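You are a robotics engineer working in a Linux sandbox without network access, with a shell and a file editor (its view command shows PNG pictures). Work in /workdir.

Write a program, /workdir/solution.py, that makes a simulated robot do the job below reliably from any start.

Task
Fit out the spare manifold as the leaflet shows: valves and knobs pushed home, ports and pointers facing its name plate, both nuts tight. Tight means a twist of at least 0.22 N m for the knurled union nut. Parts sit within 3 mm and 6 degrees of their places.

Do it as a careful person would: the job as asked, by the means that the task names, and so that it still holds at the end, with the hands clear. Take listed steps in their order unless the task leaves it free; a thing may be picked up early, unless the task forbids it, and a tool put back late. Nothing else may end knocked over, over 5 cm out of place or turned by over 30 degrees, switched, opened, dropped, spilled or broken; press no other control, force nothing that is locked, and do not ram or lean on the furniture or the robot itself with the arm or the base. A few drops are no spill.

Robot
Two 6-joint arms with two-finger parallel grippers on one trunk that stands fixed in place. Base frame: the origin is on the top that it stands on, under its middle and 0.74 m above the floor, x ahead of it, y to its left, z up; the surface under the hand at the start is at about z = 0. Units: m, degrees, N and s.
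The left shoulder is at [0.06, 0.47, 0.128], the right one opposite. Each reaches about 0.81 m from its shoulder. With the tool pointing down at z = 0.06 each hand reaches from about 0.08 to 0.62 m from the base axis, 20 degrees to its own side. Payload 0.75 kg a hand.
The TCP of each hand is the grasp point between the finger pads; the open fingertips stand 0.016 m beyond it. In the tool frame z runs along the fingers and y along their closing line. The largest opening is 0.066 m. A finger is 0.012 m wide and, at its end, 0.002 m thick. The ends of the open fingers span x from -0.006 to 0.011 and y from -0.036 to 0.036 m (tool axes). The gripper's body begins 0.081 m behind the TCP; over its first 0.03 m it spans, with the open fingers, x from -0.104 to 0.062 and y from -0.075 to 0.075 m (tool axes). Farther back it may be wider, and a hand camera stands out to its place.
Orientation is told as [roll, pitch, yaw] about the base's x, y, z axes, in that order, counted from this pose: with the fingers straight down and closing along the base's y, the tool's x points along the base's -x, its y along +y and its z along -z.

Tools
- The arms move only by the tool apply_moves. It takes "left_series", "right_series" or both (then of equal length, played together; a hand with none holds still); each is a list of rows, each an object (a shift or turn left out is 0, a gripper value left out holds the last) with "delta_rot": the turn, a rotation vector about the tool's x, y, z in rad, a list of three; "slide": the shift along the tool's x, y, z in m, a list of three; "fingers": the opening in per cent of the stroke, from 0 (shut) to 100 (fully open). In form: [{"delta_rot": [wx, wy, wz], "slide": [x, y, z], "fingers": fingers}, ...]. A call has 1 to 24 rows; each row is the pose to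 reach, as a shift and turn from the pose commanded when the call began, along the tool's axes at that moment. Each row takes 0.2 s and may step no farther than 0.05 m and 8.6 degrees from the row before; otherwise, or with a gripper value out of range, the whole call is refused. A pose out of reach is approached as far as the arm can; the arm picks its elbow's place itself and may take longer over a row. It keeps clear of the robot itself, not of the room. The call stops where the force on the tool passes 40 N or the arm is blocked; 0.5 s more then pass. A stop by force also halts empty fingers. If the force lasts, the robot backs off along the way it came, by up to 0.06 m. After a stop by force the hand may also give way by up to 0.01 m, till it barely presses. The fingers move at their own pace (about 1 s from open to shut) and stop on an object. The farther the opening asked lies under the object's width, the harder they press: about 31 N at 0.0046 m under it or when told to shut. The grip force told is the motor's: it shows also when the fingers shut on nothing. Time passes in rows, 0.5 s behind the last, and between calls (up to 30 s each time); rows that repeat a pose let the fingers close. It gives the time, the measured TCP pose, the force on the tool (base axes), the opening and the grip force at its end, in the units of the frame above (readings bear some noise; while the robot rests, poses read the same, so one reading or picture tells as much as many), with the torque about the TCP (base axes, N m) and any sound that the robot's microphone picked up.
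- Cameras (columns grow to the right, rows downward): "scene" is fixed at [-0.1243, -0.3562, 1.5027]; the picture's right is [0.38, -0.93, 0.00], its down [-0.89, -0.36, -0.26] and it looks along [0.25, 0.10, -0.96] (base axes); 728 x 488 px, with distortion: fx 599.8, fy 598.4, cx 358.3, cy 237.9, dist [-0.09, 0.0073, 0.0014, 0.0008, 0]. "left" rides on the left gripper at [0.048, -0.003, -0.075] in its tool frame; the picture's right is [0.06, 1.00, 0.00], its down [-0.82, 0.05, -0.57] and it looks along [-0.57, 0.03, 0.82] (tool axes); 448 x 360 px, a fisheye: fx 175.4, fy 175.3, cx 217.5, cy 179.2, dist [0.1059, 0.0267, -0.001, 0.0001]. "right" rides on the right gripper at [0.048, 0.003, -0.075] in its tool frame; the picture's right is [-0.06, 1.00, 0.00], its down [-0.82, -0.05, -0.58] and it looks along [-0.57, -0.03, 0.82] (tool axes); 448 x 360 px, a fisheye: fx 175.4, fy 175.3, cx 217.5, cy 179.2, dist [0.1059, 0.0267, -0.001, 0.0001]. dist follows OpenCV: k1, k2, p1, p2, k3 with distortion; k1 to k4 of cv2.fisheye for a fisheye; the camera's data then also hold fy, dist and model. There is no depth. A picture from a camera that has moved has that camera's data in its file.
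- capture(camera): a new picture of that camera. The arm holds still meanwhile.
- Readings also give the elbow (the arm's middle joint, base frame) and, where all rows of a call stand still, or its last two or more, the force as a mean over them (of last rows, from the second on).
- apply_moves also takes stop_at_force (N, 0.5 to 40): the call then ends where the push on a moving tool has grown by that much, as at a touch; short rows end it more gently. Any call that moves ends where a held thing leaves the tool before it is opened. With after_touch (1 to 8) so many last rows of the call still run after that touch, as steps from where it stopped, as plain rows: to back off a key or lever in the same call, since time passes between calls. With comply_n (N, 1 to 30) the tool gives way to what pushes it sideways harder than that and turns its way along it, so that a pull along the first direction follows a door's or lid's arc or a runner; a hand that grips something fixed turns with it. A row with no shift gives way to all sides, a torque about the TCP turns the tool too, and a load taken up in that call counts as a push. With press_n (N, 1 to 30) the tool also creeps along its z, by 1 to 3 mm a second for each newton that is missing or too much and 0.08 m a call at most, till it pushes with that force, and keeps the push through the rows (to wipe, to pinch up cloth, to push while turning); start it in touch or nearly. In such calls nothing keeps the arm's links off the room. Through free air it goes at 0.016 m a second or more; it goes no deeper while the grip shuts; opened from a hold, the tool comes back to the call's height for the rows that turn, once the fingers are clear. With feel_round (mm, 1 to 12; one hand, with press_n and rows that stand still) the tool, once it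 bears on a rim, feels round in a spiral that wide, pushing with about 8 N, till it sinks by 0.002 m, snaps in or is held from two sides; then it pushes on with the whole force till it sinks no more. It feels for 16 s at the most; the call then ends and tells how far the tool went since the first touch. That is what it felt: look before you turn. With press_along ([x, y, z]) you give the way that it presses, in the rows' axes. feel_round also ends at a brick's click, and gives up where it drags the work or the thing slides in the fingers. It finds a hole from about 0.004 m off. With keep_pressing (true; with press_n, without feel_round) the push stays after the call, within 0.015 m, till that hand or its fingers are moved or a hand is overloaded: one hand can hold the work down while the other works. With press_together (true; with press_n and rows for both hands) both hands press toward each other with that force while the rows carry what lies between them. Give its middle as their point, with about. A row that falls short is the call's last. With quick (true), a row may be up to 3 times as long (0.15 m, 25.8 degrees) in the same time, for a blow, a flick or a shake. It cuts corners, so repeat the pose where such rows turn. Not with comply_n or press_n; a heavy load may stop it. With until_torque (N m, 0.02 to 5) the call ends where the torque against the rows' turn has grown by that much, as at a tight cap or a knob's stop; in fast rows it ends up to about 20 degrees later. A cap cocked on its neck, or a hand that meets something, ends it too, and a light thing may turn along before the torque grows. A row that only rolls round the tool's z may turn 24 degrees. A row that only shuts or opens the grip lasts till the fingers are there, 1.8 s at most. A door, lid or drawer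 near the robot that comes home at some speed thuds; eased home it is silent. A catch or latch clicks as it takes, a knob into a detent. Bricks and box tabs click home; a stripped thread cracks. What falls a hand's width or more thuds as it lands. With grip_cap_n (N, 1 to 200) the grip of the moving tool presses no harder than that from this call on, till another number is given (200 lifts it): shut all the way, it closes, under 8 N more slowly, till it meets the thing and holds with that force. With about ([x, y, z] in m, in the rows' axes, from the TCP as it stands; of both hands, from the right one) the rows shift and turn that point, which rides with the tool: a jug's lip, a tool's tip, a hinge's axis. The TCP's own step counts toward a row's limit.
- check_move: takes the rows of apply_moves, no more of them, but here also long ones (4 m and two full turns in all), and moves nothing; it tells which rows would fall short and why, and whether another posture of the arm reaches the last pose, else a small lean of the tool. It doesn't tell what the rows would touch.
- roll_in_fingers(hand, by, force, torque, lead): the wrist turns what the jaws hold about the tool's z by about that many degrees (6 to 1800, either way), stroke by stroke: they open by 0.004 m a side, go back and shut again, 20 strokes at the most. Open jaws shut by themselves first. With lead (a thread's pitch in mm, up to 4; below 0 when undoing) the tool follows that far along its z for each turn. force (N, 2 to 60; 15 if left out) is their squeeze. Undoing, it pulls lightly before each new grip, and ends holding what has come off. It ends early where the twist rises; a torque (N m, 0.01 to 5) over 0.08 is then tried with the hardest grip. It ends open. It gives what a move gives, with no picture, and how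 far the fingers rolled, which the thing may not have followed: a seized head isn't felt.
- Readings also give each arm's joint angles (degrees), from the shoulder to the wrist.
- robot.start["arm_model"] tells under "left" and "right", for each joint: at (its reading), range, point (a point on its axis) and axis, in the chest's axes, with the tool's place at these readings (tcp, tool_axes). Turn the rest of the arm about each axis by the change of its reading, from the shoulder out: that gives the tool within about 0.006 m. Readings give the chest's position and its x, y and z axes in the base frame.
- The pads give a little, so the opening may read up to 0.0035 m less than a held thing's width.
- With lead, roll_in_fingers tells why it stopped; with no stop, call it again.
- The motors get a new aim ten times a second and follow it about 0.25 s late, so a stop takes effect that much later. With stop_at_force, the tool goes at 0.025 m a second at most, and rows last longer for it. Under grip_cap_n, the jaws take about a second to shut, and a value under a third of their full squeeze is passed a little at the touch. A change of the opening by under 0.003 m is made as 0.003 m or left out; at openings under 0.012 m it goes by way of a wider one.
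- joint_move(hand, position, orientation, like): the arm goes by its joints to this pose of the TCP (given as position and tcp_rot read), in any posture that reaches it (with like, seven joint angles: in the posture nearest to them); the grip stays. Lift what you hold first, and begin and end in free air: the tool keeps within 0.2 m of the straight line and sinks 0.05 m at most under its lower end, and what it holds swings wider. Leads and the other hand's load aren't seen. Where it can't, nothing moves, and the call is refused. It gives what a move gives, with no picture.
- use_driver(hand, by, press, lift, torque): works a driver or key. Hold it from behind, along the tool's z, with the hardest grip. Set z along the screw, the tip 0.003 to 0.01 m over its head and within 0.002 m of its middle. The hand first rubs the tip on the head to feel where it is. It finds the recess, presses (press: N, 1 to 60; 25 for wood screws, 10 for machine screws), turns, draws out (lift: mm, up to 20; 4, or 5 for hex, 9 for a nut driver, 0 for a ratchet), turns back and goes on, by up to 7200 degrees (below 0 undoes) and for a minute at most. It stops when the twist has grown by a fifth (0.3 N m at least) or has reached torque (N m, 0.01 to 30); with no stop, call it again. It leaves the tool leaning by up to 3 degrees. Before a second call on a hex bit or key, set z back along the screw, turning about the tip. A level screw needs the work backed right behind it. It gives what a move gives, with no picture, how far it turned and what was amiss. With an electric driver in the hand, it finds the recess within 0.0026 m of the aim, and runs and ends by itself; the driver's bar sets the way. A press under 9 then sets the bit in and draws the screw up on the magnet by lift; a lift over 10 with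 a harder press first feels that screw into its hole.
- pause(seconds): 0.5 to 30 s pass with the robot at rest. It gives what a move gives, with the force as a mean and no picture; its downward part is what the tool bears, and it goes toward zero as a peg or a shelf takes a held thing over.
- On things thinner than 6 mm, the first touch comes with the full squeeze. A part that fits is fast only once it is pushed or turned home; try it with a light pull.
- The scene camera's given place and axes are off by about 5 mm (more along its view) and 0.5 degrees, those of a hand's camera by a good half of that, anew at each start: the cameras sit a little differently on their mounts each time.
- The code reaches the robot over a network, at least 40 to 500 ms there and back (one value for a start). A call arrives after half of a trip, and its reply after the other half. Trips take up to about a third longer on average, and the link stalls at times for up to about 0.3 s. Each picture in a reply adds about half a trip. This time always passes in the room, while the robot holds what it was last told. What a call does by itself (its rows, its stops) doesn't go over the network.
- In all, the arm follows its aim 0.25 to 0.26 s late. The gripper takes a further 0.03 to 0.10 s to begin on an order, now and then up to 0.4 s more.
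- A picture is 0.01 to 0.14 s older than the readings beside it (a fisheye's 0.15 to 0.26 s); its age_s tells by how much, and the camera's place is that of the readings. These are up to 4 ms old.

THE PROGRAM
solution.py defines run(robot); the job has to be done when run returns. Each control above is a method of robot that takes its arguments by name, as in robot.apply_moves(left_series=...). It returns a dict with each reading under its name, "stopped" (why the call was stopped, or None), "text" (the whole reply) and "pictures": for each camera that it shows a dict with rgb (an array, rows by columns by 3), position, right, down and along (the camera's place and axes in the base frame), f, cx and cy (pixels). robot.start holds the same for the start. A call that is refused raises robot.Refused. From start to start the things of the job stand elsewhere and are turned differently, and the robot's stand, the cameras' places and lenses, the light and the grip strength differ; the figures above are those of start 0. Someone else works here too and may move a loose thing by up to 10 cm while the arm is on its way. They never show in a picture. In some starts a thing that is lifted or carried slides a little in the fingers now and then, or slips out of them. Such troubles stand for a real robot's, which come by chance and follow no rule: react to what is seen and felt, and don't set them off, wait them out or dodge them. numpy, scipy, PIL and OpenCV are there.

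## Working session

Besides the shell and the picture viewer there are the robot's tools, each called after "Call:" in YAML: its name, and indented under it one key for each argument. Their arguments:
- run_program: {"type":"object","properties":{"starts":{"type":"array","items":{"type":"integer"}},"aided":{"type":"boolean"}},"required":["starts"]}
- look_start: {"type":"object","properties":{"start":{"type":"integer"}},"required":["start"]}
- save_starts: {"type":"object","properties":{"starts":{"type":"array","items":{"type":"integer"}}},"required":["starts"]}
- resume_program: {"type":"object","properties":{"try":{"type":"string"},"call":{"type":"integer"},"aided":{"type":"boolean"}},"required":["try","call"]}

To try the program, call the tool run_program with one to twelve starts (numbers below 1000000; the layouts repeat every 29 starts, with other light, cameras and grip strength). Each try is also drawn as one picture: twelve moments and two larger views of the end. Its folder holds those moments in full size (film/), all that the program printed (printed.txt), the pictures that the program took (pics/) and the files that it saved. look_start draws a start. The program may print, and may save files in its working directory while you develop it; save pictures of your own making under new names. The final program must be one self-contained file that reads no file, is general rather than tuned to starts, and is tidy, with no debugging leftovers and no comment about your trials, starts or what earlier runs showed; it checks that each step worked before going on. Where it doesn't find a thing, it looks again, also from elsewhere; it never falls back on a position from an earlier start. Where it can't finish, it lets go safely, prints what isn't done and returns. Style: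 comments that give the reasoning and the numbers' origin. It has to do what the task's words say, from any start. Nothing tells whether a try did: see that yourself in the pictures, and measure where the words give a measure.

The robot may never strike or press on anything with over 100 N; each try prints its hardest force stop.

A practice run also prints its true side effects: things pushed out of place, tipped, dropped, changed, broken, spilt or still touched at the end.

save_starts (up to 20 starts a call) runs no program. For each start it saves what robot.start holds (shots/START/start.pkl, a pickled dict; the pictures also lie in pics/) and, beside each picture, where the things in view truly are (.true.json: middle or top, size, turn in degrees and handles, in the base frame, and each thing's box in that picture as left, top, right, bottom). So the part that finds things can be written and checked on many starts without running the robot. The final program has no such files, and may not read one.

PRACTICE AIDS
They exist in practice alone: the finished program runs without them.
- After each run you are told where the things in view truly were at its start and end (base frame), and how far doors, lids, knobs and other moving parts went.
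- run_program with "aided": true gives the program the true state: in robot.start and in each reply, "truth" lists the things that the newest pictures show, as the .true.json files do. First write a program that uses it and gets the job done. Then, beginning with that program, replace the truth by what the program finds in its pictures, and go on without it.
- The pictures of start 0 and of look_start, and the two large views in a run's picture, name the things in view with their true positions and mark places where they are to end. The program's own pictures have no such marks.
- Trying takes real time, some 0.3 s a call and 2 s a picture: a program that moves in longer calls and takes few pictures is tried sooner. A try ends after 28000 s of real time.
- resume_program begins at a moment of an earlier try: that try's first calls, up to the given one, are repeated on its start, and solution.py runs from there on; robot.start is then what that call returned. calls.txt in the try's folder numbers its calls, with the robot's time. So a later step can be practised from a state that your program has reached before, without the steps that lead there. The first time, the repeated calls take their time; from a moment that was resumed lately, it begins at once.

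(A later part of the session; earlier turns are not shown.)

```bash
cd /workdir && cat src/f_room.py src/g_find.py
```

```text
# ---------------------------------------------------------------------------------------------
# The room: what stands where, ways through it, and places to look from.
# ---------------------------------------------------------------------------------------------

class Trouble(Exception):
    """A step did not work out; the job goes on from what can then be seen."""


def raised(q, up, inward):
    """The joint angles with the hand so much higher and nearer to the shoulder, as far as their ranges allow."""
    return np.clip(inverse(shift(-inward * np.cos(q[0]), -inward * np.sin(q[0]), up) @ forward(q)), LOWEST, HIGHEST)


def as_load(part):
    return np.c_[apply(part.pose, part.shape.skin[:, :3]), np.full(len(part.shape.skin), MM)]


# Directions for the tool to look in: every 45 degrees about its z, at slants up to 54 degrees.
OUTLOOKS = np.array([yaw(towards) @ pitch(np.pi - slant * DEG) @ yaw(spin)
                     for slant in (0, 18, 36, 54) for towards in np.arange(12 if slant else 1) * 30 * DEG
                     for spin in np.arange(8) * 45 * DEG])
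SIGHT = unit(np.array([-0.2, 0, 1]))           # in tool axes, a line from the camera that passes clear of the fingertips


class Room:
    """Both arms and all that stands on the bench. One arm works at a time, while the other is parked."""

    def __init__(self, robot):
        self.link = Link(robot)
        self.arms = [Arm(self.link, name) for name in ('left', 'right')]
        self.fixed, self.parts = [], []          # the manifold, the scenery and the robot's stand; the job's parts
        self.working = None

    def things(self, *without):
        return [thing for thing in self.fixed + self.parts if thing not in without]

    def other(self, arm):
        return self.arms[arm is self.arms[0]]

    def parked(self, arm):
        """The arm's place of rest: straight ahead of its shoulder, well above the bench."""
        return arm.shoulder_read + (0.24, 0, 0.17)

    def park(self, arm):
        self.travel(arm, inverse(upright_tool(*self.parked(arm) - arm.shoulder_read)))
        self.working = None

    def route(self, arm, goal, width):
        """Joint angles to go through to the goal: straight there, or with either end raised first."""
        things = self.things() + [self.other(arm).body(with_hand=True)]
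        load = as_load(arm.load) if arm.load else None
        ends = np.array([arm.q, goal])
        places, room = forward(ends)[:, :3, 3], arm.room_at(ends, width, things, load)

        @functools.cache
        def spare(a, b):
            """The least that a leg leaves beyond the 12 mm wanted; near its ends less will do."""
            q = between(np.array(a), np.array(b), 0.012, 4 * DEG)
            away = norm(forward(q)[:, None, :3, 3] - places)
            wanted = np.minimum((room - 0.3 * abs(room) - MM + 0.15 * away).min(1), 0.012)
            return (arm.room_at(q, width, things, load) - wanted).min()

        lifts = [(0, 0), (0.04, 0), (0.08, 0.01), (0.13, 0.03), (0.18, 0.07), (0.22, 0.13), (0.15, -0.08)]
        starts, goals = ([tuple(raised(q, *lift) if any(lift) else q) for lift in lifts] for q in ends)
        ways = [(starts[0], a, b, goals[0]) for a in starts for b in goals]
        ways.sort(key=lambda way: (abs(np.diff(way, axis=0)) @ [0.3, 1, 1, 0.1, 0.1, 0.05]).sum())
        for least in (0, -0.006):
            for way in ways:
                if all(spare(way[i], way[i + 1]) >= least for i in (0, 2, 1)):
                    return [np.array(q) for before, q in zip(way, way[1:]) if q != before]
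        raise Trouble(f'the {arm.name} arm finds no way')

    def travel(self, arm, goal, width=None, rest=0):
        """Take the arm to these joint angles; each leg is a call of its own, so that no corner is cut."""
        if self.working not in (None, arm):
            self.park(self.working)
        self.working = arm
        legs = self.route(arm, goal, max(arm.width, width or 0))
        for q in legs:
            if arm.swing_to(q, width=width, rest=rest if q is legs[-1] else 0):
                raise Trouble(f'the {arm.name} arm was stopped on its way')

    def viewpoint(self, arm, point, distance, unlike=(), slant=0.0):
        """Joint angles for a free sight of the point, near that slant and from another side than the views in unlike."""
        sights = OUTLOOKS[:, :3, :3] @ SIGHT
        eyes = point - distance * sights
        q = arm.solve(pose(p=eyes) @ OUTLOOKS @ shift(*-arm.mount[:3, 3]))
        cost = strain(q) + 2 * abs(angle_between(sights, -EZ) - slant) + 0.25 * abs(q - arm.q).max(1)
        for view in unlike:
            cost += 3 * ramp(angle_between(sights, point - view.eye), 40 * DEG, 10 * DEG)
        things = self.things() + [self.other(arm).body(with_hand=True)] * (self.working in (None, arm))
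        # What lies at the point itself doesn't count as hiding it.
        screens = [thing for thing in self.things() if thing.kind != 'unexplored' and norm(thing.middle - point) > 0.02]
        order = np.argsort(cost)[:min(np.isfinite(cost).sum(), 96)]
        for some in np.array_split(order, len(order) // 12 + 1):
            for i in some[arm.room_at(q[some], FULL_OPENING, things) > 0.012]:
                if not hidden(screens, eyes[i], point[None] - 0.02 * sights[i], 4 * MM)[0]:
                    return q[i], cost[i]
        return None, np.inf

    def look(self, arm):
        """A picture from the hand; where the manifold shows in it, that corrects the arm's calibration."""
        view = arm.look()
        view.arms.append(self.other(arm).body(with_hand=True))
        others = self.parts + ([arm.load.at(arm.tool @ arm.load.pose)] if arm.load else [])
        view.manifold = None
        if len(Edges(view, MANIFOLD, others, gap=7.0).points) < 30:
            return view
        # Till it is calibrated, the camera may be off by 6 degrees, or 20 px.
        tries = sweep([view], MANIFOLD, view.pose, spread_of(8, 3.5))[:3] if len(arm.sightings) < 4 else [MANIFOLD]
        seen = best_of(fit([view], guess, known_to(20, 6), (6, 3, 2), others) for guess in tries)
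        if seen.share > 0.45:
            in_camera = inv(view.pose) @ seen.pose
            arm.calibrate(view, seen)
            view.manifold = view.pose @ in_camera
        return view

    def look_at(self, point, distance, arms=None, unlike=(), slant=0.0):
        """A picture of the point from whichever of the arms has the best sight of it; None if none has any."""
        options = [(arm, *self.viewpoint(arm, point, distance, unlike, slant)) for arm in arms or self.arms]
        arm, q, _ = min(options, key=lambda option: option[2] + 0.7 * (option[0] is not self.working))
        if q is None:
            return None
        self.travel(arm, q, FULL_OPENING, rest=1)
        return self.look(arm)
# ---------------------------------------------------------------------------------------------
# Finding loose parts: guesses from a map of the bench, then a fit of each guess to the pictures.
# ---------------------------------------------------------------------------------------------

COUNTS = {'valve': 4, 'nut': 2, 'knob': 4, 'plug': 1, 'ring': 2, 'nipple': 1}
CELL, LEVEL = 2 * MM, 12 * MM                  # of the map; the middles of lying parts are about that high


def resting(kind, tilt, roll=0.0):
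    """The pose of a part that rests so on the bench, its middle over the origin."""
    T = pitch(tilt * DEG) @ yaw(roll * DEG)
    points = apply(T, SHAPES[kind].marks[:, :3])
    return shift(*-apply(T, SHAPES[kind].bounds[0])[:2], -points[:, 2].min()) @ T


# The ways in which each part can rest: its axis' tilt and its roll about that axis, in degrees.
RESTS = {kind: [resting(kind, *way) for way in ways] for kind, ways in {
    'ring': [(0,)], 'plug': [(0,), (101,)], 'nipple': [(0,), (101,)], 'nut': [(0,), (90,), (180,)],
    'valve': [(90, 90), (90, -90)], 'knob': [(90, 62), (90, -62), (180,)]}.items()}


def is_round(kind):
    return kind not in ('valve', 'knob')


@functools.cache
def templates(kind):
    """For each rest and every 15 degrees: the pose, and for each paint a kernel that matches it on the map."""
    shape = SHAPES[kind]
    half = int(norm(shape.bounds[1]) / CELL) + 4
    cells = np.dstack([*np.mgrid[-half:half + 1, -half:half + 1] * CELL, np.full((2 * half + 1,) * 2, LEVEL)])
    made = []
    for rest in RESTS[kind]:
        eye = apply(inv(rest), EZ)
        seen = shape.paints_seen(eye, unit(apply(inv(rest), cells.reshape(-1, 3)) - eye)).reshape(cells.shape[:2])
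        kernels = {}
        for paint in set(seen[seen > STEEL]) or {STEEL}:
            inside = (seen == paint).astype(np.float32)
            around = cv2.dilate(inside, cv2.getStructuringElement(cv2.MORPH_ELLIPSE, (9, 9)))
            around -= cv2.dilate(inside, np.ones((3, 3)))
            # The knob's small pointer shows less surely than its body.
            weight = 1 if kind != 'knob' else 0.35 if paint == RED else 0.65
            kernels[paint] = weight * (inside / inside.sum() - around / around.sum())
        for degrees in range(0, 1 if is_round(kind) and abs(rest[2, 2]) > 0.99 else 360, 15):
            M = cv2.getRotationMatrix2D((half, half), degrees, 1)
            made.append((yaw(degrees * DEG) @ rest, {paint: cv2.warpAffine(k, M, k.shape) for paint, k in kernels.items()}))
    return made


def open_to_level(view, things):
    """1 for the pixels whose rays come down to the map's level unhindered."""
    rows, columns = view.clear.shape
    uv = np.dstack(np.meshgrid(np.arange(1.5, columns, 4), np.arange(1.5, rows, 4)))
    rays = view.rays(uv.reshape(-1, 2))
    depths = first_hits([*things, *view.arms], view.eye, rays, 2 * MM)
    free = view.eye[2] + np.minimum(depths, 9) * rays[:, 2] < LEVEL
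    return view.clear * cv2.resize(free.reshape(uv.shape[:2]).astype(np.uint8), (columns, rows), interpolation=cv2.INTER_NEAREST)


class BenchMap:
    """The paints of several views, laid onto one level; the layer for steel holds fine contrast."""

    def __init__(self, views, low, high, things):
        x, y = np.meshgrid(*(np.arange(a, b, CELL) for a, b in zip(low, high)), indexing='ij')
        self.points = np.dstack([x, y, np.full(x.shape, LEVEL)]).astype(np.float32)
        self.paints, self.seen = np.zeros((5, *x.shape), np.float32), np.zeros(x.shape, np.float32)
        for view in views:
            sight = self.points - view.eye.astype(np.float32)
            squares = np.einsum('ijk,ijk->ij', sight, sight)
            steep = np.nonzero((sight[..., 2] ** 2 > 0.3 * squares) & (sight @ view.pose[:3, 2] > 0))
            uv = view.project(self.points[steep])
            # Near and steep views count most; the latter show a tall thing where it stands.
            weight = sample(open_to_level(view, things), uv, cv2.INTER_NEAREST) * (sight[steep][:, 2] ** 2 / squares[steep]) ** 3
            weight *= (view.focal[0] / 500) ** 2 / squares[steep]
            gx, gy, gain = view.slopes()
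            contrast = np.sqrt((gx * gx + gy * gy) @ np.full(3, 1 / 3, np.float32)) * gain
            steel = ramp(contrast, 3, 10) * cv2.erode(view.paints[STEEL], np.ones((5, 5)))
            for layer, image in zip(self.paints, (steel, *view.paints[1:])):
                layer[steep] += weight * sample(image, uv) / 255
            self.seen[steep] += weight
        self.paints /= self.seen + 0.01
        # The manifold's plate is dark itself, and has lettering.
        self.paints[:2, (abs(x) < 0.047) & (abs(y) < 0.198)] = 0

    def erase(self, part):
        cells = (apply(part.pose, part.shape.skin[:, :3])[:, :2] - self.points[0, 0, :2]) / CELL
        covered = np.zeros(self.seen.shape, np.uint8)
        cv2.fillConvexPoly(covered, cv2.convexHull(np.round(cells[:, ::-1]).astype(np.int32)), 1)
        covered = cv2.dilate(covered, np.ones((5, 5))) > 0
        for paint in {STEEL, *part.shape.skin[:, 3].astype(int)}:
            self.paints[paint, covered] = 0

    def guesses(self, kind, count, least):
        """The places that look most like that part; for each, a few unlike poses, the likeliest first."""
        scores = [sum(cv2.filter2D(self.paints[paint], -1, kernel) for paint, kernel in kernels.items()).astype(np.float16)
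                  for _, kernels in templates(kind)]
        best = np.zeros(self.seen.shape, np.float32)
        for score in scores:
            np.maximum(best, score, out=best)
        for _ in range(count):
            i, j = np.unravel_index(best.argmax(), best.shape)
            if best[i, j] < least:
                return
            near = np.s_[max(i - 4, 0):i + 5, max(j - 4, 0):j + 5]
            poses = []
            for k in np.argsort([-score[near].max() for score in scores]):
                T = shift(*self.points[near].reshape(-1, 3)[scores[k][near].argmax(), :2]) @ templates(kind)[k][0]
                axes = [2] if is_round(kind) else [0, 2]
                if all(angle_between(T[:3, axes].T, other[:3, axes].T).max() > 35 * DEG for other in poses):
                    poses.append(T)
            # A standing part is always worth a try: seen from the side, it is smeared on the map.
            yield [Thing(kind, SHAPES[kind], T) for n, T in enumerate(poses) if n < 4 or abs(T[2, 2]) > 0.99 and is_round(kind)]
            cv2.circle(best, (int(j), int(i)), 14 if kind == 'valve' else 10, 0, -1)


def visible(view, part, others):
    """The share of the part that nothing hides from the view."""
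    points = apply(part.pose, part.shape.skin[::5, :3])
    shown = view.shows(view.project(points)) & ((points - view.eye) @ view.pose[:3, 2] > 0)
    return np.mean(shown & ~hidden([*others, *view.arms], view.eye, points)) if shown.any() else 0.0


def sharpest(views, part, others, count=3):
    """The views that show the part largest and most of it."""
    sizes = [view.focal[0] / norm(part.middle - view.eye) for view in views]
    rated = [(size * visible(view, part, others) ** 2, view) for size, view in zip(sizes, views) if size > 350]
    rated.sort(key=lambda pair: -pair[0])
    return [view for rating, view in rated[:count] if rating > max(150, 0.4 * rated[0][0])]


def colour_match(view, part, others):
    """How well the paints in and round the part's outline agree with the picture (0 to 1)."""
    corners = view.project(apply(part.pose, part.shape.skin[:, :3]))
    low, high = corners.min(0) - 5, corners.max(0) + 5
    step = max(1.0, (high - low).max() / 40)
    uv = np.dstack(np.meshgrid(*(np.arange(a, b, step) for a, b in zip(low, high))))
    rays = view.rays(uv.reshape(-1, 2))
    seen = part.shape.paints_seen(apply(inv(part.pose), view.eye), rays @ part.pose[:3, :3]).reshape(uv.shape[:2])
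    depths = first_hits([*others, *view.arms], view.eye, rays, MM).reshape(seen.shape)
    usable = view.shows(uv) & (depths > norm(part.middle - view.eye))
    # Beside the part, a paint may as well belong to a neighbour.
    beside = cv2.dilate((seen >= 0).astype(np.uint8), np.ones((7, 7))) > 0
    beside &= (seen >= 0) | (view.eye[2] + np.minimum(depths, 9) * rays[:, 2].reshape(seen.shape) < 0)
    agree, total = 0.0, 1e-6
    for paint in set(seen[seen > STEEL]) or {STEEL}:
        shown, meant = view.paint_at(paint, uv), seen == paint
        area = usable & (meant if paint == STEEL else beside)
        agree, total = agree + shown[area & meant].sum(), total + np.maximum(shown, meant)[area].sum()
    return agree / total


def refit(views, part, others, mm, degrees, reaches=(6, 3, 2)):
    """The part fitted to the views from about where it is; quality tells how well it then matches them."""
    part = fit(views, part, loosely(part, mm, degrees), reaches, others)
    part.colour = np.mean([colour_match(view, part, others) for view in views]) if views else 0.0
    part.quality = part.share * part.colour
    if part.kind == 'ring' and part.pose[2, 2] < 0:            # both its sides are alike
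        part.pose = part.pose @ pitch(np.pi)
    return part


def recognise(views, guesses, others):
    """The best fit of the guesses, which all lie at one place."""
    above = guesses[0].middle * (1, 1, 0) + 0.04 * EZ
    floor = 0.04 - min(first_hits([t for t in others if t.kind not in SHAPES], above, -EZ[None])[0], 0.04)
    guesses = [guess.at(shift(z=floor if floor < 0.03 else 0) @ guess.pose) for guess in guesses]
    views = sharpest(views, guesses[0], others)
    part = max((refit(views, guess, others, (5, 5, 2.5), (5, 5, 12)) for guess in guesses), key=lambda part: part.quality)
    # It may lean on an edge, further than the first fit let it.
    return max(part, refit(views, part, others, 4, 10, (4, 2, 2)), key=lambda part: part.quality)


def overlap(part, others):
    """Whether the part, as fitted, would lie deep inside one of the others."""
    points = apply(part.pose, part.shape.skin[:, :3])
    depths = gaps(np.c_[points + 0.3 * (part.middle - points), np.zeros(len(points))], others)
    return np.mean(depths < 0) > 0.15
```

```bash
cd /workdir && cat src/h_survey.py; cat dev/lib.py dev/t3.py dev/x_log.py dev/x9.py dev/build.py
```

```text
# ---------------------------------------------------------------------------------------------
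# The survey: where the manifold stands, how far the arms' readings are off, and what lies around.
# ---------------------------------------------------------------------------------------------

def find_manifold(view):
    """The manifold in the scene camera's picture; it is searched across all that both hands can reach."""
    fitted = []
    for x, y in itertools.product((0.24, 0.32), np.arange(-0.3, 0.3, 0.06)):
        guess = MANIFOLD.at(shift(x, y))
        if view.shows(view.project(guess.middle)):
            guess = sweep([view], guess, guess.pose, spread_of((28, 24, 12), (0.3, 0.3, 4)), count=1000)[0]
            fitted.append(fit([view], guess, known_to((30, 30, 8), (0.4, 0.4, 5)), (4, 2, 2)))
    return best_of(fitted)


def find_bench(room):
    """Park the arms, find the manifold and set up the bench frame; gives the scene camera's view."""
    for arm in room.arms:
        arm.jump_to(room.parked(arm))
    for _ in range(3):
        room.link.call('pause', seconds=0.5)
        view = View(room.link.picture('scene'))
        view.arms = [arm.body(with_hand=True) for arm in room.arms]
        seen = find_manifold(view)
        if seen.share > 0.45:
            break
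    else:
        raise Trouble('the manifold was not found')
    base = inv(shift(*seen.pose[:2, 3]) @ yaw(heading(seen.pose[:3, 0])))
    for arm in room.arms:
        arm.base = base
    view.pose = inv(seen.pose) @ view.pose
    view.arms = [arm.body(with_hand=True) for arm in room.arms]
    mast = Thing('mast', Shape(20).lathe([(50, 0), (50, 45), (36, 70), (36, 900)]), base)
    room.fixed = [MANIFOLD, mast] + [arm.foot() for arm in room.arms]
    return view


def calibration_views(room, arm):
    """Look at the manifold's nearer half from five sides."""
    views = []
    for y, slant in ((0.1, 0), (0.14, 30), (0.05, 30), (0.12, 40), (0.08, 20)):
        view = room.look_at(np.array([0, arm.side * y, 0.09]), 0.22, [arm], views, slant * DEG)
        views += [view] if view else []
    return views


def bench_views(room, arm, distance):
    """Look down on this arm's side of the bench, patch by patch in a zigzag."""
    views = []
    for column, y in enumerate(np.array([0, 0.22, 0.44]) * arm.side):
        for x in (-0.19, 0, 0.17)[::(-1) ** column]:
            point = np.array([x, y, 0])
            ways = [norm(point - a.shoulder[:3, 3]) for a in (arm, room.other(arm))]
            if (y or ways[0] <= ways[1]) and gaps(np.r_[x, y, 0.015, 0], room.fixed[1:4]) > 0:
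                views.append(room.look_at(point, distance, [arm]))
    return [view for view in views if view]


def survey(room):
    views = [find_bench(room)]
    # Nothing on the bench reaches up to the hands if they keep out of this, even 30 mm off their readings.
    unexplored = Shape().bulk((-400, -900, 0), (600, 1200, 160)).bulk((280, -900, 0), (600, 1200, 300))
    room.fixed.append(Thing('unexplored', unexplored, np.eye(4)))
    for arm in room.arms:
        own = calibration_views(room, arm) + bench_views(room, arm, 0.3)
        for view in own:
            arm.place_camera(view)
        views += own
    room.fixed.pop()
    return views


def find_scenery(room, views):
    """Boards, leaflets and the like, each fitted to the four views that show most of it."""
    found = []
    for thing, (x, y, degrees) in make_scenery():
        others = room.things() + found
        shown = sorted(views, key=lambda view: -len(Edges(view, thing, others, gap=7.0).points))[:4]
        tries = sweep(shown, thing, shift(*thing.middle), spread_of((x, y, 0.5), (0.1, 0.1, degrees)), others, 6000)[:4]
        found.append(best_of(fit(shown, guess, loosely(guess, (8, 8, 1.5), (0.3, 0.3, 3)), (5, 3, 2), others) for guess in tries))
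    return found
import sys,pickle,glob,json,time,os
sys.path.insert(0,'/workdir/dev')
for _f in sorted(glob.glob('/workdir/src/*.py')): exec(compile(open(_f).read(),_f,'exec'))
np.set_printoptions(precision=2,suppress=True,linewidth=200)
SU=spread_of(1,1)
def load_log(path):
    out=[]
    with open(path+'/log.pkl','rb') as f:
        while True:
            try: out.append(pickle.load(f))
            except EOFError: return out
def overlay(view,items,s=3,box=None,gamma=0.7,flip=False):
    im=(255*(view.rgb[...,::-1]/255.)**gamma).astype(np.uint8); im=cv2.resize(im,None,fx=s,fy=s,interpolation=cv2.INTER_CUBIC)
    for uv,col in items:
        for u in uv: cv2.circle(im,(int(round(((u[0]+.5)*s-.5)*16)),int(round(((u[1]+.5)*s-.5)*16))),12,col,-1,cv2.LINE_AA,4)
    if box is not None: im=im[int(max(0,box[1])*s):int(box[3]*s),int(max(0,box[0])*s):int(box[2]*s)]
    return im[::-1,::-1].copy() if flip else im
def tile(ims,cols,size,path='/tmp/a.png',names=None):
    out=[]
    for i,im in enumerate(ims):
        o=np.zeros((size[1],size[0],3),np.uint8)
        if im.size:
            f=min(size[0]/im.shape[1],size[1]/im.shape[0]); im=cv2.resize(im,None,fx=f,fy=f,interpolation=cv2.INTER_AREA if f<1 else cv2.INTER_CUBIC)[:size[1],:size[0]]; o[:im.shape[0],:im.shape[1]]=im
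        if names: cv2.putText(o,str(names[i]),(3,14),0,.45,(0,0,255),1,cv2.LINE_AA)
        out.append(o)
    while len(out)%cols: out.append(np.zeros_like(out[0]))
    cv2.imwrite(path,np.vstack([np.hstack(out[i:i+cols]) for i in range(0,len(out),cols)]))
class End(BaseException): pass
class Replay:
    """Plays a log back, whatever the program asks: moves return the readings before the next capture."""
    class Refused(Exception): pass
    def __init__(s,path): s.L=load_log(path); s.start=s.L[0][2]; s.i=1
    def __getattr__(s,n):
        def f(**k):
            if s.i>=len(s.L): raise End()
            m,kk,r=s.L[s.i][:3]
            if m!=n: raise End('diverged at %d: %s vs %s'%(s.i,n,m))
            s.i+=1; return r
        return f
class Kin:
    """A robot without physics or pictures, for trying the motion planning."""
    class Refused(Exception): pass
    def __init__(s,start):
        s.start=start; s.state=dict(start); s.t=0; s.calls=0; s.aim={}
    def _set(s,h,T):
        s.aim[h]=T; R=T[:3,:3]@about(1,np.pi); s.state=dict(s.state)
        s.state[h+'_position']=T[:3,3]; s.state[h+'_tcp_rot']=np.array([np.arctan2(R[2,1],R[2,2]),-np.arcsin(R[2,0]),np.arctan2(R[1,0],R[0,0])])/DEG
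        s.state['stopped']=None; s.state['t']=s.t; return s.state
    def joint_move(s,hand,position,orientation): s.t+=3; return s._set(hand,upright_tool(*position))
    def pause(s,seconds): s.t+=seconds; return s.state
    def capture(s,camera): return {'pictures':{camera:s.start['pictures'][camera]}}
    def apply_moves(s,left_series=None,right_series=None,**o):
        h='left' if left_series else 'right'; rows=left_series or right_series; s.t+=.2*len(rows)+.7; s.calls+=1; last=np.eye(4)
        for r in rows:
            T=nudged(np.eye(4),np.r_[r['slide'],r['delta_rot']]); d=step_between(last,T); last=T
            assert norm(d[:3])<=.05 and (norm(d[3:])<=8.6*DEG or norm(d[3:5])<1e-4 and abs(d[5])<24*DEG),d
            if 'fingers' in r: s.state[h+'_width']=r['fingers']*FULL_OPENING/100
        return s._set(h,s.aim[h]@last)
NAMES={'centring ring':'ring','hose nipple':'nipple','blanking plug':'plug','manifold y valve':'valve','cream stem knob':'knob','knurled union nut':'nut'}
def truth_of(L,first=False):
    """all things that the log's replies named: {(name,centre): entry}"""
    out={}
    for n,k,r in (l[:3] for l in L):
        T=r.get('truth') or []
        for t in (T if isinstance(T,list) else T.get('things',[])): out[(t['name'],tuple(t['centre']))]=t
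    return list(out.values())
def man_y(L):
    for t in truth_of(L):
        if t['name']=='new cartridge': return t['centre'][1]-.42
        if t['name']=='red clamp bar': return t['centre'][1]-.57
def survey_of(path):
    r=Replay(path); room=Room(r); views=survey(room); return room,views,r.L
from lib import *
def check(part,tr,B):
    c=min((t for t in tr if NAMES.get(t['name'])==part.kind),key=lambda t:norm(apply(B,t['centre'])-part.middle))
    return c,(part.middle-apply(B,c['centre']))*1e3,angle_between(part.pose[:3,2],EZ)/DEG-c['tilt']
if __name__=='__main__':
  ims=[];names=[]
  for p in sorted(glob.glob('/workdir/runs/'+sys.argv[1]+'*')):
    room,V,L=survey_of(p); B=shift(-.28,-man_y(L),0); room.fixed+=find_scenery(room,V); tr=truth_of(L); t=time.process_time()
    bench=BenchMap(V,(-.32,-.6),(.38,.62),room.things()); t1=time.process_time(); line=''
    for kinds in (('valve',),('nut',),('knob',),('plug','ring'),('nipple',)):
        C=[recognise(V,g,room.things()) for k in kinds for g in bench.guesses(k,COUNTS[k]+(4 if k=='nipple' else 3 if len(kinds)>1 else 2),.08)]
        for part in sorted(C,key=lambda p:-p.quality):
            c,e,dt=check(part,tr,B); ov=overlap(part,room.things()); take=sum(q.kind==part.kind for q in room.parts)<COUNTS[part.kind] and not ov
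            true=norm(e)<15
            if take: room.parts.append(part); bench.erase(part)
            line+=' %s%s%.0f/%.0f'%(part.kind[:2] if true else part.kind[:2].upper(),'' if take else '~' if ov else '-',part.share*100,part.colour*100)
            if true and (norm(e)>4 or abs(dt)>8): line+='[%.0fmm %.0fd]'%(norm(e),dt)
            if true!=take or true and(norm(e)>4 or abs(dt)>8 or part.quality<.4):
                v=sharpest(V,part,room.things(part))
                if v: ed=Edges(v[0],part,gap=2); u=v[0].project(part.middle); ims.append(overlay(v[0],[(ed.uv,(0,255,0))],4,(*(u-36),*(u+36)))); names.append(p.split('start')[1]+part.kind)
    print(p.split('start')[1],line,'| %.1f %.1f'%(t1-t,time.process_time()-t1))
  if ims: tile(ims[:32],8,(190,190),names=names)
import pickle, time, resource
np.set_printoptions(precision=2, suppress=True, linewidth=200)
SU = spread_of(1, 1)
class Logged:
    def __init__(s, r):
        s.r = r; s.start = r.start; s.Refused = r.Refused; s.f = open('log.pkl', 'wb'); s.n = 0; pickle.dump(('start', {}, r.start), s.f)
    def __getattr__(s, n):
        def f(**k):
            r = getattr(s.r, n)(**k); s.n += 1; pickle.dump((n, k, r), s.f); s.f.flush(); return r
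        return f
def usage(): return 'cpu %.0f s, %d MB' % (time.process_time(), resource.getrusage(resource.RUSAGE_SELF).ru_maxrss // 1024)
def run(robot):
    room = Room(Logged(robot)); views = survey(room); room.park(room.working); room.link.call('pause', seconds=.5); room.link.picture('scene')
    print(len(views), [len(a.sightings) for a in room.arms], 't', room.link.readings['t'], usage())
"""build.py [extra files]: concatenates src/*.py (+ extras) into solution.py"""
import sys,glob
parts=[open(f).read().strip('\n') for f in sorted(glob.glob('/workdir/src/*.py'))+sys.argv[1:]]
open('/workdir/solution.py','w').write('\n\n\n'.join(parts)+'\n')
```

```bash
cd /workdir && python dev/build.py dev/x_log.py dev/x9.py && df -h /workdir | tail -1 && du -sh runs
```

```text
/dev/vda        252G  2.1G   80G   3% /
558M	runs
```

Call:
run_program:
  starts: [10,11,12,13,14,15,16,17,18,19]
  aided: true

```text
start 10: the program ran to its end; ended at 88 s after 56 calls; force stops 0; side effects: none; picture: runs/016_start10/film.png
truly, at the start (base frame, m): centring ring middle [0.108, 0.197, 0.006], turned -89.0 degrees; hose nipple middle [0.385, -0.002, 0.02], turned 96.0 degrees; centring ring middle [0.374, -0.06, 0.006], turned 146.0 degrees; blanking plug middle [0.429, 0.06, 0.02], turned 113.0 degrees; manifold y valve middle [0.152, -0.341, 0.015], turned 147.0 degrees; cream stem knob middle [0.101, 0.244, 0.012], turned -74.0 degrees; manifold y valve middle [0.466, -0.213, 0.015], turned 102.0 degrees; cream stem knob middle [0.357, 0.077, 0.012], turned 12.0 degrees; manifold y valve middle [0.45, -0.316, 0.021], turned -99.0 degrees; cream stem knob middle [0.257, 0.309, 0.018], turned 49.0 degrees; manifold y valve middle [0.356,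 -0.256, 0.019], turned 84.0 degrees; cream stem knob middle [0.406, 0.423, 0.012], turned -54.0 degrees; knurled union nut middle [0.437, 0.138, 0.013], turned -131.0 degrees; knurled union nut middle [0.235, 0.211, 0.018], turned 85.0 degrees; fittings board middle [0.343, 0.268, 0.015], turned -96.0 degrees; black thumb nut middle [0.285, 0.506, 0.124], turned -90.0 degrees
truly, at the end (base frame, m): centring ring middle [0.108, 0.197, 0.006], turned -89.0 degrees; hose nipple middle [0.385, -0.002, 0.02], turned 96.0 degrees; centring ring middle [0.374, -0.06, 0.006], turned 146.0 degrees; blanking plug middle [0.429, 0.06, 0.02], turned 113.0 degrees; manifold y valve middle [0.152, -0.341, 0.015], turned 147.0 degrees; cream stem knob middle [0.101, 0.244, 0.012], turned -74.0 degrees; manifold y valve middle [0.466, -0.213, 0.015], turned 102.0 degrees; cream stem knob middle [0.357, 0.077, 0.012], turned 12.0 degrees; manifold y valve middle [0.45, -0.316, 0.021], turned -99.0 degrees; cream stem knob middle [0.257, 0.309, 0.018], turned 49.0 degrees; manifold y valve middle [0.356, -0.256, 0.019], turned 84.0 degrees; cream stem knob middle [0.406, 0.423, 0.012], turned -54.0 degrees; knurled union nut middle [0.437, 0.138, 0.013], turned -131.0 degrees; knurled union nut middle [0.235, 0.211, 0.018], turned 85.0 degrees; black thumb nut middle [0.285, 0.506, 0.124], turned -90.0 degrees; red clamp bar middle [0.285, 0.55, 0.109], turned -90.0 degrees
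23 [9, 12] t 88.3 cpu 4 s, 118 MB

start 11: the program ran to its end; ended at 100 s after 56 calls; force stops 0; side effects: none; picture: runs/016_start11/film.png
truly, at the start (base frame, m): centring ring middle [0.519, 0.268, 0.006], turned -136.0 degrees; hose nipple middle [0.412, 0.101, 0.02], turned -23.0 degrees; centring ring middle [0.386, 0.049, 0.006], turned -30.0 degrees; blanking plug middle [0.171, 0.325, 0.02], turned -1.0 degrees; manifold y valve middle [0.174, -0.347, 0.019], turned -166.0 degrees; cream stem knob middle [0.466, 0.006, 0.012], turned -18.0 degrees; manifold y valve middle [0.175, -0.134, 0.015], turned 113.0 degrees; cream stem knob middle [0.386, -0.065, 0.012], turned 64.0 degrees; manifold y valve middle [0.426, -0.219, 0.015], turned -106.0 degrees; cream stem knob middle [0.468, 0.083, 0.012], turned 162.0 degrees; manifold y valve middle [0.211, -0.222, 0.017], turned -129.0 degrees; cream stem knob middle [0.199, -0.026, 0.013], turned -87.0 degrees; knurled union nut middle [0.439, 0.174, 0.013], turned -9.0 degrees; knurled union nut middle [0.428, 0.409, 0.013], turned -125.0 degrees; black thumb nut middle [0.285, 0.506, 0.124], turned -90.0 degrees; red clamp bar middle [0.285, 0.55, 0.109], turned -90.0 degrees
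truly, at the end (base frame, m): centring ring middle [0.519, 0.268, 0.006], turned -136.0 degrees; hose nipple middle [0.412, 0.101, 0.02], turned -23.0 degrees; centring ring middle [0.386, 0.049, 0.006], turned -30.0 degrees; blanking plug middle [0.171, 0.325, 0.02], turned -1.0 degrees; manifold y valve middle [0.174, -0.347, 0.019], turned -166.0 degrees; cream stem knob middle [0.466, 0.006, 0.012], turned -18.0 degrees; manifold y valve middle [0.175, -0.134, 0.015], turned 113.0 degrees; cream stem knob middle [0.386, -0.065, 0.012], turned 64.0 degrees; manifold y valve middle [0.426, -0.219, 0.015], turned -106.0 degrees; cream stem knob middle [0.468, 0.083, 0.012], turned 162.0 degrees; manifold y valve middle [0.211, -0.222, 0.017], turned -129.0 degrees; cream stem knob middle [0.199, -0.026, 0.013], turned -87.0 degrees; knurled union nut middle [0.439, 0.174, 0.013], turned -9.0 degrees; knurled union nut middle [0.428, 0.409, 0.013], turned -125.0 degrees; black thumb nut middle [0.285, 0.506, 0.124], turned -90.0 degrees; red clamp bar middle [0.285, 0.55, 0.109], turned -90.0 degrees
23 [10, 12] t 100.1 cpu 4 s, 118 MB

start 12: the program ran to its end; ended at 96 s after 56 calls; force stops 0; side effects: none; picture: runs/016_start12/film.png
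truly, at the start (base frame, m): centring ring middle [0.227, -0.041, 0.007], turned 99.0 degrees; hose nipple middle [0.127, 0.098, 0.02], turned -21.0 degrees; centring ring middle [0.416, -0.016, 0.006], turned 11.0 degrees; blanking plug middle [0.171, -0.234, 0.02], turned 59.0 degrees; manifold y valve middle [0.406, -0.107, 0.015], turned 142.0 degrees; cream stem knob middle [0.484, 0.287, 0.012], turned -11.0 degrees; manifold y valve middle [0.402, -0.256, 0.015], turned -67.0 degrees; cream stem knob middle [0.131, -0.001, 0.012], turned 7.0 degrees; manifold y valve middle [0.424, -0.571, 0.015], turned -6.0 degrees; cream stem knob middle [0.337, 0.253, 0.012], turned -114.0 degrees; manifold y valve middle [0.318, -0.399, 0.021], turned 66.0 degrees; cream stem knob middle [0.457, 0.059, 0.013], turned 168.0 degrees; knurled union nut middle [0.136, 0.272, 0.013], turned -23.0 degrees; knurled union nut middle [0.158, -0.081, 0.013], turned 176.0 degrees; fittings board middle [0.335, 0.17, 0.015], turned -90.0 degrees; new cartridge middle [0.275, 0.3, 0.028], turned -90.0 degrees
truly, at the end (base frame, m): centring ring middle [0.227, -0.041, 0.007], turned 99.0 degrees; hose nipple middle [0.127, 0.098, 0.02], turned -21.0 degrees; centring ring middle [0.416, -0.016, 0.006], turned 11.0 degrees; blanking plug middle [0.171, -0.234, 0.02], turned 59.0 degrees; manifold y valve middle [0.406, -0.107, 0.015], turned 142.0 degrees; cream stem knob middle [0.484, 0.287, 0.012], turned -11.0 degrees; manifold y valve middle [0.402, -0.256, 0.015], turned -67.0 degrees; cream stem knob middle [0.131, -0.001, 0.012], turned 7.0 degrees; manifold y valve middle [0.424, -0.571, 0.015], turned -6.0 degrees; cream stem knob middle [0.337, 0.253, 0.012],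 turned -114.0 degrees; manifold y valve middle [0.318, -0.399, 0.021], turned 66.0 degrees; cream stem knob middle [0.457, 0.059, 0.013], turned 168.0 degrees; knurled union nut middle [0.136, 0.272, 0.013], turned -23.0 degrees; knurled union nut middle [0.158, -0.081, 0.013], turned 176.0 degrees; black thumb nut middle [0.285, 0.494, 0.124], turned -90.0 degrees; black thumb nut middle [0.285, 0.406, 0.124], turned -90.0 degrees
24 [9, 12] t 95.9 cpu 4 s, 119 MB

start 13: the program ran to its end; ended at 86 s after 55 calls; force stops 0; side effects: none; picture: runs/016_start13/film.png
truly, at the start (base frame, m): centring ring middle [0.158, 0.078, 0.006], turned 174.0 degrees; hose nipple middle [0.425, 0.408, 0.02], turned -39.0 degrees; centring ring middle [0.108, 0.073, 0.006], turned -133.0 degrees; blanking plug middle [0.286, 0.337, 0.023], turned 25.0 degrees; manifold y valve middle [0.453, -0.198, 0.015], turned 160.0 degrees; cream stem knob middle [0.37, 0.393, 0.012], turned 37.0 degrees; manifold y valve middle [0.267, -0.469, 0.016], turned -126.0 degrees; cream stem knob middle [0.383, -0.083, 0.012], turned 88.0 degrees; manifold y valve middle [0.141, -0.037, 0.015], turned 82.0 degrees; cream stem knob middle [0.398, 0.004, 0.012], turned -64.0 degrees; manifold y valve middle [0.156, -0.172, 0.015], turned -85.0 degrees; cream stem knob middle [0.098, 0.172, 0.013], turned -17.0 degrees; knurled union nut middle [0.434, 0.088, 0.013], turned 41.0 degrees; knurled union nut middle [0.434, 0.156, 0.013], turned -175.0 degrees; fittings board middle [0.331, 0.263, 0.015], turned -87.0 degrees; valve board middle [0.293, -0.355, 0.011], turned -94.0 degrees
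truly, at the end (base frame, m): centring ring middle [0.158, 0.078, 0.006], turned 174.0 degrees; hose nipple middle [0.425, 0.408, 0.02], turned -39.0 degrees; centring ring middle [0.108, 0.073, 0.006], turned -133.0 degrees; blanking plug middle [0.286, 0.337, 0.023], turned 25.0 degrees; manifold y valve middle [0.453, -0.198, 0.015], turned 160.0 degrees; cream stem knob middle [0.37, 0.393, 0.012], turned 37.0 degrees; manifold y valve middle [0.267, -0.469, 0.016], turned -126.0 degrees; cream stem knob middle [0.383, -0.083, 0.012], turned 88.0 degrees; manifold y valve middle [0.141, -0.037, 0.015], turned 82.0 degrees; cream stem knob middle [0.398, 0.004, 0.012], turned -64.0 degrees; manifold y valve middle [0.156, -0.172, 0.015], turned -85.0 degrees; cream stem knob middle [0.098, 0.172, 0.013], turned -17.0 degrees; knurled union nut middle [0.434, 0.088, 0.013], turned 41.0 degrees; knurled union nut middle [0.434, 0.156, 0.013], turned -175.0 degrees; black thumb nut middle [0.285, 0.506, 0.124], turned -90.0 degrees; red clamp bar middle [0.285, 0.55, 0.109], turned -90.0 degrees
23 [9, 12] t 85.2 cpu 4 s, 118 MB

start 14: the program ran to its end; ended at 96 s after 55 calls; force stops 0; side effects: none; picture: runs/016_start14/film.png
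truly, at the start (base frame, m): centring ring middle [0.122, -0.013, 0.006], turned 89.0 degrees; hose nipple middle [0.401, 0.359, 0.02], turned -14.0 degrees; centring ring middle [0.426, -0.042, 0.006], turned -134.0 degrees; blanking plug middle [0.453, 0.116, 0.02], turned -44.0 degrees; manifold y valve middle [0.392, -0.11, 0.015], turned 92.0 degrees; cream stem knob middle [0.374, 0.17, 0.012], turned 151.0 degrees; manifold y valve middle [0.403, -0.449, 0.016], turned -80.0 degrees; cream stem knob middle [0.33, 0.042, 0.018], turned -89.0 degrees; manifold y valve middle [0.054, -0.19, 0.015], turned -55.0 degrees; cream stem knob middle [0.119, 0.1, 0.012], turned -147.0 degrees; manifold y valve middle [0.418, -0.221, 0.016], turned 28.0 degrees; cream stem knob middle [0.417, 0.052, 0.012], turned 106.0 degrees; knurled union nut middle [0.089, 0.241, 0.013], turned 179.0 degrees; knurled union nut middle [0.153, -0.094, 0.013], turned 30.0 degrees; fittings board middle [0.335, 0.27, 0.015], turned -90.0 degrees; valve board middle [0.335, -0.335, 0.011], turned -90.0 degrees
truly, at the end (base frame, m): centring ring middle [0.122, -0.013, 0.006], turned 89.0 degrees; hose nipple middle [0.401, 0.359, 0.02], turned -14.0 degrees; centring ring middle [0.426, -0.042, 0.006], turned -134.0 degrees; blanking plug middle [0.453, 0.116, 0.02], turned -44.0 degrees; manifold y valve middle [0.392, -0.11, 0.015], turned 92.0 degrees; cream stem knob middle [0.374, 0.17, 0.012], turned 151.0 degrees; manifold y valve middle [0.403, -0.449, 0.016], turned -80.0 degrees; cream stem knob middle [0.33, 0.042, 0.018], turned -89.0 degrees; manifold y valve middle [0.054, -0.19, 0.015], turned -55.0 degrees; cream stem knob middle [0.119, 0.1, 0.012], turned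 -147.0 degrees; manifold y valve middle [0.418, -0.221, 0.016], turned 28.0 degrees; cream stem knob middle [0.417, 0.052, 0.012], turned 106.0 degrees; knurled union nut middle [0.089, 0.241, 0.013], turned 179.0 degrees; knurled union nut middle [0.153, -0.094, 0.013], turned 30.0 degrees; black thumb nut middle [0.285, 0.506, 0.124], turned -90.0 degrees; red clamp bar middle [0.285, 0.55, 0.109], turned -90.0 degrees
23 [10, 12] t 95.2 cpu 4 s, 118 MB

start 15: the program ran to its end; ended at 89 s after 53 calls; force stops 0; side effects: none; picture: runs/016_start15/film.png
truly, at the start (base frame, m): centring ring middle [0.165, -0.094, 0.006], turned 167.0 degrees; hose nipple middle [0.496, 0.25, 0.01], turned -95.0 degrees; centring ring middle [0.379, 0.009, 0.006], turned 165.0 degrees; blanking plug middle [0.105, 0.234, 0.02], turned -88.0 degrees; manifold y valve middle [0.359, -0.088, 0.016], turned -3.0 degrees; cream stem knob middle [0.16, 0.086, 0.012], turned -52.0 degrees; manifold y valve middle [0.426, -0.143, 0.015], turned 138.0 degrees; cream stem knob middle [0.552, 0.229, 0.012], turned 99.0 degrees; manifold y valve middle [0.043, -0.329, 0.015], turned -100.0 degrees; cream stem knob middle [0.584, 0.292, 0.012], turned 87.0 degrees; manifold y valve middle [0.415, -0.463, 0.015], turned 32.0 degrees; cream stem knob middle [0.23, 0.092, 0.018], turned 115.0 degrees; knurled union nut middle [0.453, 0.172, 0.013], turned -92.0 degrees; knurled union nut middle [0.258, 0.202, 0.017], turned -53.0 degrees; leaflet middle [0.609, -0.038, 0.133], turned -93.0 degrees; fittings board middle [0.335, 0.27, 0.015], turned -90.0 degrees
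truly, at the end (base frame, m): centring ring middle [0.165, -0.094, 0.006], turned 167.0 degrees; hose nipple middle [0.496, 0.25, 0.01], turned -95.0 degrees; centring ring middle [0.379, 0.009, 0.006], turned 165.0 degrees; blanking plug middle [0.105, 0.234, 0.02], turned -88.0 degrees; manifold y valve middle [0.359, -0.088, 0.016], turned -3.0 degrees; cream stem knob middle [0.16, 0.086, 0.012], turned -52.0 degrees; manifold y valve middle [0.426, -0.143, 0.015], turned 138.0 degrees; cream stem knob middle [0.552, 0.229, 0.012], turned 99.0 degrees; manifold y valve middle [0.043, -0.329, 0.015], turned -100.0 degrees; cream stem knob middle [0.584, 0.292, 0.012], turned 87.0 degrees; manifold y valve middle [0.415, -0.463, 0.015], turned 32.0 degrees; cream stem knob middle [0.23, 0.092, 0.018], turned 115.0 degrees; knurled union nut middle [0.453, 0.172, 0.013], turned -92.0 degrees; knurled union nut middle [0.258, 0.202, 0.017], turned -53.0 degrees; black thumb nut middle [0.285, 0.506, 0.124], turned -90.0 degrees; red clamp bar middle [0.285, 0.55, 0.109], turned -90.0 degrees
23 [10, 12] t 88.6 cpu 4 s, 118 MB

start 16: the program ran to its end; ended at 81 s after 54 calls; force stops 0; side effects: none; picture: runs/016_start16/film.png
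truly, at the start (base frame, m): centring ring middle [0.48, 0.04, 0.006], turned -114.0 degrees; hose nipple middle [0.476, 0.368, 0.02], turned -130.0 degrees; centring ring middle [0.392, 0.362, 0.006], turned 85.0 degrees; blanking plug middle [0.157, 0.198, 0.02], turned -105.0 degrees; manifold y valve middle [0.087, -0.286, 0.015], turned 161.0 degrees; cream stem knob middle [0.183, 0.033, 0.012], turned 105.0 degrees; manifold y valve middle [0.417, -0.144, 0.015], turned -4.0 degrees; cream stem knob middle [0.489, 0.143, 0.012], turned -48.0 degrees; manifold y valve middle [0.312, -0.473, 0.015], turned 105.0 degrees; cream stem knob middle [0.598, 0.254, 0.012], turned 24.0 degrees; manifold y valve middle [0.199, -0.125, 0.015], turned -65.0 degrees; cream stem knob middle [0.441, -0.047, 0.013], turned 119.0 degrees; knurled union nut middle [0.403, 0.151, 0.013], turned 132.0 degrees; knurled union nut middle [0.362, -0.011, 0.013], turned 146.0 degrees; fittings board middle [0.335, 0.27, 0.015], turned -90.0 degrees; new cartridge middle [0.275, 0.4, 0.028], turned -90.0 degrees
truly, at the end (base frame, m): centring ring middle [0.48, 0.04, 0.006], turned -114.0 degrees; hose nipple middle [0.476, 0.368, 0.02], turned -130.0 degrees; centring ring middle [0.392, 0.362, 0.006], turned 85.0 degrees; blanking plug middle [0.157, 0.198, 0.02], turned -105.0 degrees; manifold y valve middle [0.087, -0.286, 0.015], turned 161.0 degrees; cream stem knob middle [0.183, 0.033, 0.012], turned 105.0 degrees; manifold y valve middle [0.417, -0.144, 0.015], turned -4.0 degrees; cream stem knob middle [0.489, 0.143, 0.012], turned -48.0 degrees; manifold y valve middle [0.312, -0.473, 0.015], turned 105.0 degrees; cream stem knob middle [0.598, 0.254, 0.012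], turned 24.0 degrees; manifold y valve middle [0.199, -0.125, 0.015], turned -65.0 degrees; cream stem knob middle [0.441, -0.047, 0.013], turned 119.0 degrees; knurled union nut middle [0.403, 0.151, 0.013], turned 132.0 degrees; knurled union nut middle [0.362, -0.011, 0.013], turned 146.0 degrees; black thumb nut middle [0.285, 0.506, 0.124], turned -90.0 degrees; red clamp bar middle [0.285, 0.55, 0.109], turned -90.0 degrees
23 [10, 11] t 81.0 cpu 4 s, 119 MB

start 17: the program ran to its end; ended at 85 s after 55 calls; force stops 0; side effects: none; picture: runs/016_start17/film.png
truly, at the start (base frame, m): centring ring middle [0.446, -0.075, 0.006], turned -15.0 degrees; hose nipple middle [0.161, 0.076, 0.02], turned 40.0 degrees; centring ring middle [0.184, -0.095, 0.006], turned 122.0 degrees; blanking plug middle [0.155, 0.177, 0.02], turned -50.0 degrees; manifold y valve middle [0.359, -0.124, 0.016], turned -8.0 degrees; cream stem knob middle [0.361, 0.059, 0.013], turned -2.0 degrees; manifold y valve middle [0.422, -0.211, 0.015], turned 118.0 degrees; cream stem knob middle [0.406, 0.098, 0.012], turned 172.0 degrees; manifold y valve middle [0.276, -0.292, 0.016], turned 104.0 degrees; cream stem knob middle [0.374, 0.332, 0.012], turned 80.0 degrees; manifold y valve middle [0.426, -0.342, 0.02], turned -14.0 degrees; cream stem knob middle [0.482, 0.065, 0.012], turned -105.0 degrees; knurled union nut middle [0.117, -0.064, 0.013], turned -66.0 degrees; knurled union nut middle [0.148, 0.295, 0.013], turned 149.0 degrees; fittings board middle [0.335, 0.22, 0.015], turned -90.0 degrees; new cartridge middle [0.275, 0.35, 0.028], turned -90.0 degrees
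truly, at the end (base frame, m): centring ring middle [0.446, -0.075, 0.006], turned -15.0 degrees; hose nipple middle [0.161, 0.076, 0.02], turned 40.0 degrees; centring ring middle [0.184, -0.095, 0.006], turned 122.0 degrees; blanking plug middle [0.155, 0.177, 0.02], turned -50.0 degrees; manifold y valve middle [0.359, -0.124, 0.016], turned -8.0 degrees; cream stem knob middle [0.361, 0.059, 0.013], turned -2.0 degrees; manifold y valve middle [0.422, -0.211, 0.015], turned 118.0 degrees; cream stem knob middle [0.406, 0.098, 0.012], turned 172.0 degrees; manifold y valve middle [0.276, -0.292, 0.016], turned 104.0 degrees; cream stem knob middle [0.374, 0.332, 0.012], turned 80.0 degrees; manifold y valve middle [0.426, -0.342, 0.02], turned -14.0 degrees; cream stem knob middle [0.482, 0.065, 0.012], turned -105.0 degrees; knurled union nut middle [0.117, -0.064, 0.013], turned -66.0 degrees; knurled union nut middle [0.148, 0.295, 0.013], turned 149.0 degrees; black thumb nut middle [0.285, 0.456, 0.124], turned -90.0 degrees; black thumb nut middle [0.285, 0.544, 0.124], turned -90.0 degrees
23 [9, 12] t 84.9 cpu 4 s, 118 MB

start 18: the program ran to its end; ended at 111 s after 55 calls; force stops 0; side effects: none; picture: runs/016_start18/film.png
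truly, at the start (base frame, m): centring ring middle [0.387, 0.035, 0.006], turned 176.0 degrees; hose nipple middle [0.348, 0.344, 0.023], turned 79.0 degrees; centring ring middle [0.09, 0.307, 0.006], turned -94.0 degrees; blanking plug middle [0.465, -0.014, 0.02], turned 29.0 degrees; manifold y valve middle [0.152, -0.325, 0.018], turned -137.0 degrees; cream stem knob middle [0.447, 0.07, 0.012], turned -96.0 degrees; manifold y valve middle [0.458, -0.443, 0.015], turned -113.0 degrees; cream stem knob middle [0.154, 0.017, 0.012], turned -18.0 degrees; manifold y valve middle [0.378, -0.05, 0.015], turned 144.0 degrees; cream stem knob middle [0.383, 0.094, 0.013], turned -87.0 degrees; manifold y valve middle [0.388, -0.175, 0.015], turned 15.0 degrees; cream stem knob middle [0.545, 0.167, 0.013], turned 3.0 degrees; knurled union nut middle [0.593, 0.27, 0.013], turned 120.0 degrees; knurled union nut middle [0.164, 0.126, 0.013], turned 164.0 degrees; leaflet middle [0.603, -0.134, 0.133], turned -90.0 degrees; fittings board middle [0.335, 0.27, 0.015], turned -90.0 degrees
truly, at the end (base frame, m): centring ring middle [0.387, 0.035, 0.006], turned 176.0 degrees; hose nipple middle [0.348, 0.344, 0.023], turned 79.0 degrees; centring ring middle [0.09, 0.307, 0.006], turned -94.0 degrees; blanking plug middle [0.465, -0.014, 0.02], turned 29.0 degrees; manifold y valve middle [0.152, -0.325, 0.018], turned -137.0 degrees; cream stem knob middle [0.447, 0.07, 0.012], turned -96.0 degrees; manifold y valve middle [0.458, -0.443, 0.015], turned -113.0 degrees; cream stem knob middle [0.154, 0.017, 0.012], turned -18.0 degrees; manifold y valve middle [0.378, -0.05, 0.015], turned 144.0 degrees; cream stem knob middle [0.383, 0.094, 0.013], turned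 -87.0 degrees; manifold y valve middle [0.388, -0.175, 0.015], turned 15.0 degrees; cream stem knob middle [0.545, 0.167, 0.013], turned 3.0 degrees; knurled union nut middle [0.593, 0.27, 0.013], turned 120.0 degrees; knurled union nut middle [0.164, 0.126, 0.013], turned 164.0 degrees; black thumb nut middle [0.285, 0.506, 0.124], turned -90.0 degrees; red clamp bar middle [0.285, 0.55, 0.109], turned -90.0 degrees
23 [8, 12] t 109.9 cpu 4 s, 118 MB

start 19: the program ran to its end; ended at 98 s after 59 calls; force stops 0; side effects: none; picture: runs/016_start19/film.png
truly, at the start (base frame, m): centring ring middle [0.024, 0.121, 0.006], turned -171.0 degrees; hose nipple middle [0.366, -0.055, 0.02], turned -180.0 degrees; centring ring middle [0.27, 0.209, 0.012], turned -69.0 degrees; blanking plug middle [0.465, 0.044, 0.02], turned -172.0 degrees; manifold y valve middle [0.361, -0.579, 0.015], turned -114.0 degrees; cream stem knob middle [0.204, 0.198, 0.018], turned 166.0 degrees; manifold y valve middle [0.214, -0.333, 0.018], turned 174.0 degrees; cream stem knob middle [0.399, -0.14, 0.012], turned -95.0 degrees; manifold y valve middle [0.099, -0.253, 0.015], turned 45.0 degrees; cream stem knob middle [0.1, 0.018, 0.012], turned -110.0 degrees; manifold y valve middle [0.383, -0.413, 0.021], turned 95.0 degrees; cream stem knob middle [0.462, -0.092, 0.012], turned -174.0 degrees; knurled union nut middle [0.446, 0.337, 0.013], turned -98.0 degrees; knurled union nut middle [0.405, 0.024, 0.013], turned -31.0 degrees; fittings board middle [0.321, 0.173, 0.015], turned -89.0 degrees; new cartridge middle [0.275, 0.3, 0.028], turned -90.0 degrees
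truly, at the end (base frame, m): centring ring middle [0.024, 0.121, 0.006], turned -171.0 degrees; hose nipple middle [0.366, -0.055, 0.02], turned -180.0 degrees; centring ring middle [0.27, 0.209, 0.012], turned -69.0 degrees; blanking plug middle [0.465, 0.044, 0.02], turned -172.0 degrees; manifold y valve middle [0.361, -0.579, 0.015], turned -114.0 degrees; cream stem knob middle [0.204, 0.198, 0.018], turned 166.0 degrees; manifold y valve middle [0.214, -0.333, 0.018], turned 174.0 degrees; cream stem knob middle [0.399, -0.14, 0.012], turned -95.0 degrees; manifold y valve middle [0.099, -0.253, 0.015], turned 45.0 degrees; cream stem knob middle [0.1, 0.018, 0.012], turned -110.0 degrees; manifold y valve middle [0.383, -0.413, 0.021], turned 95.0 degrees; cream stem knob middle [0.462, -0.092, 0.012], turned -174.0 degrees; knurled union nut middle [0.446, 0.337, 0.013], turned -98.0 degrees; knurled union nut middle [0.405, 0.024, 0.013], turned -31.0 degrees; black thumb nut middle [0.285, 0.494, 0.124], turned -90.0 degrees; black thumb nut middle [0.285, 0.406, 0.124], turned -90.0 degrees
24 [8, 12] t 97.3 cpu 4 s, 119 MB
```

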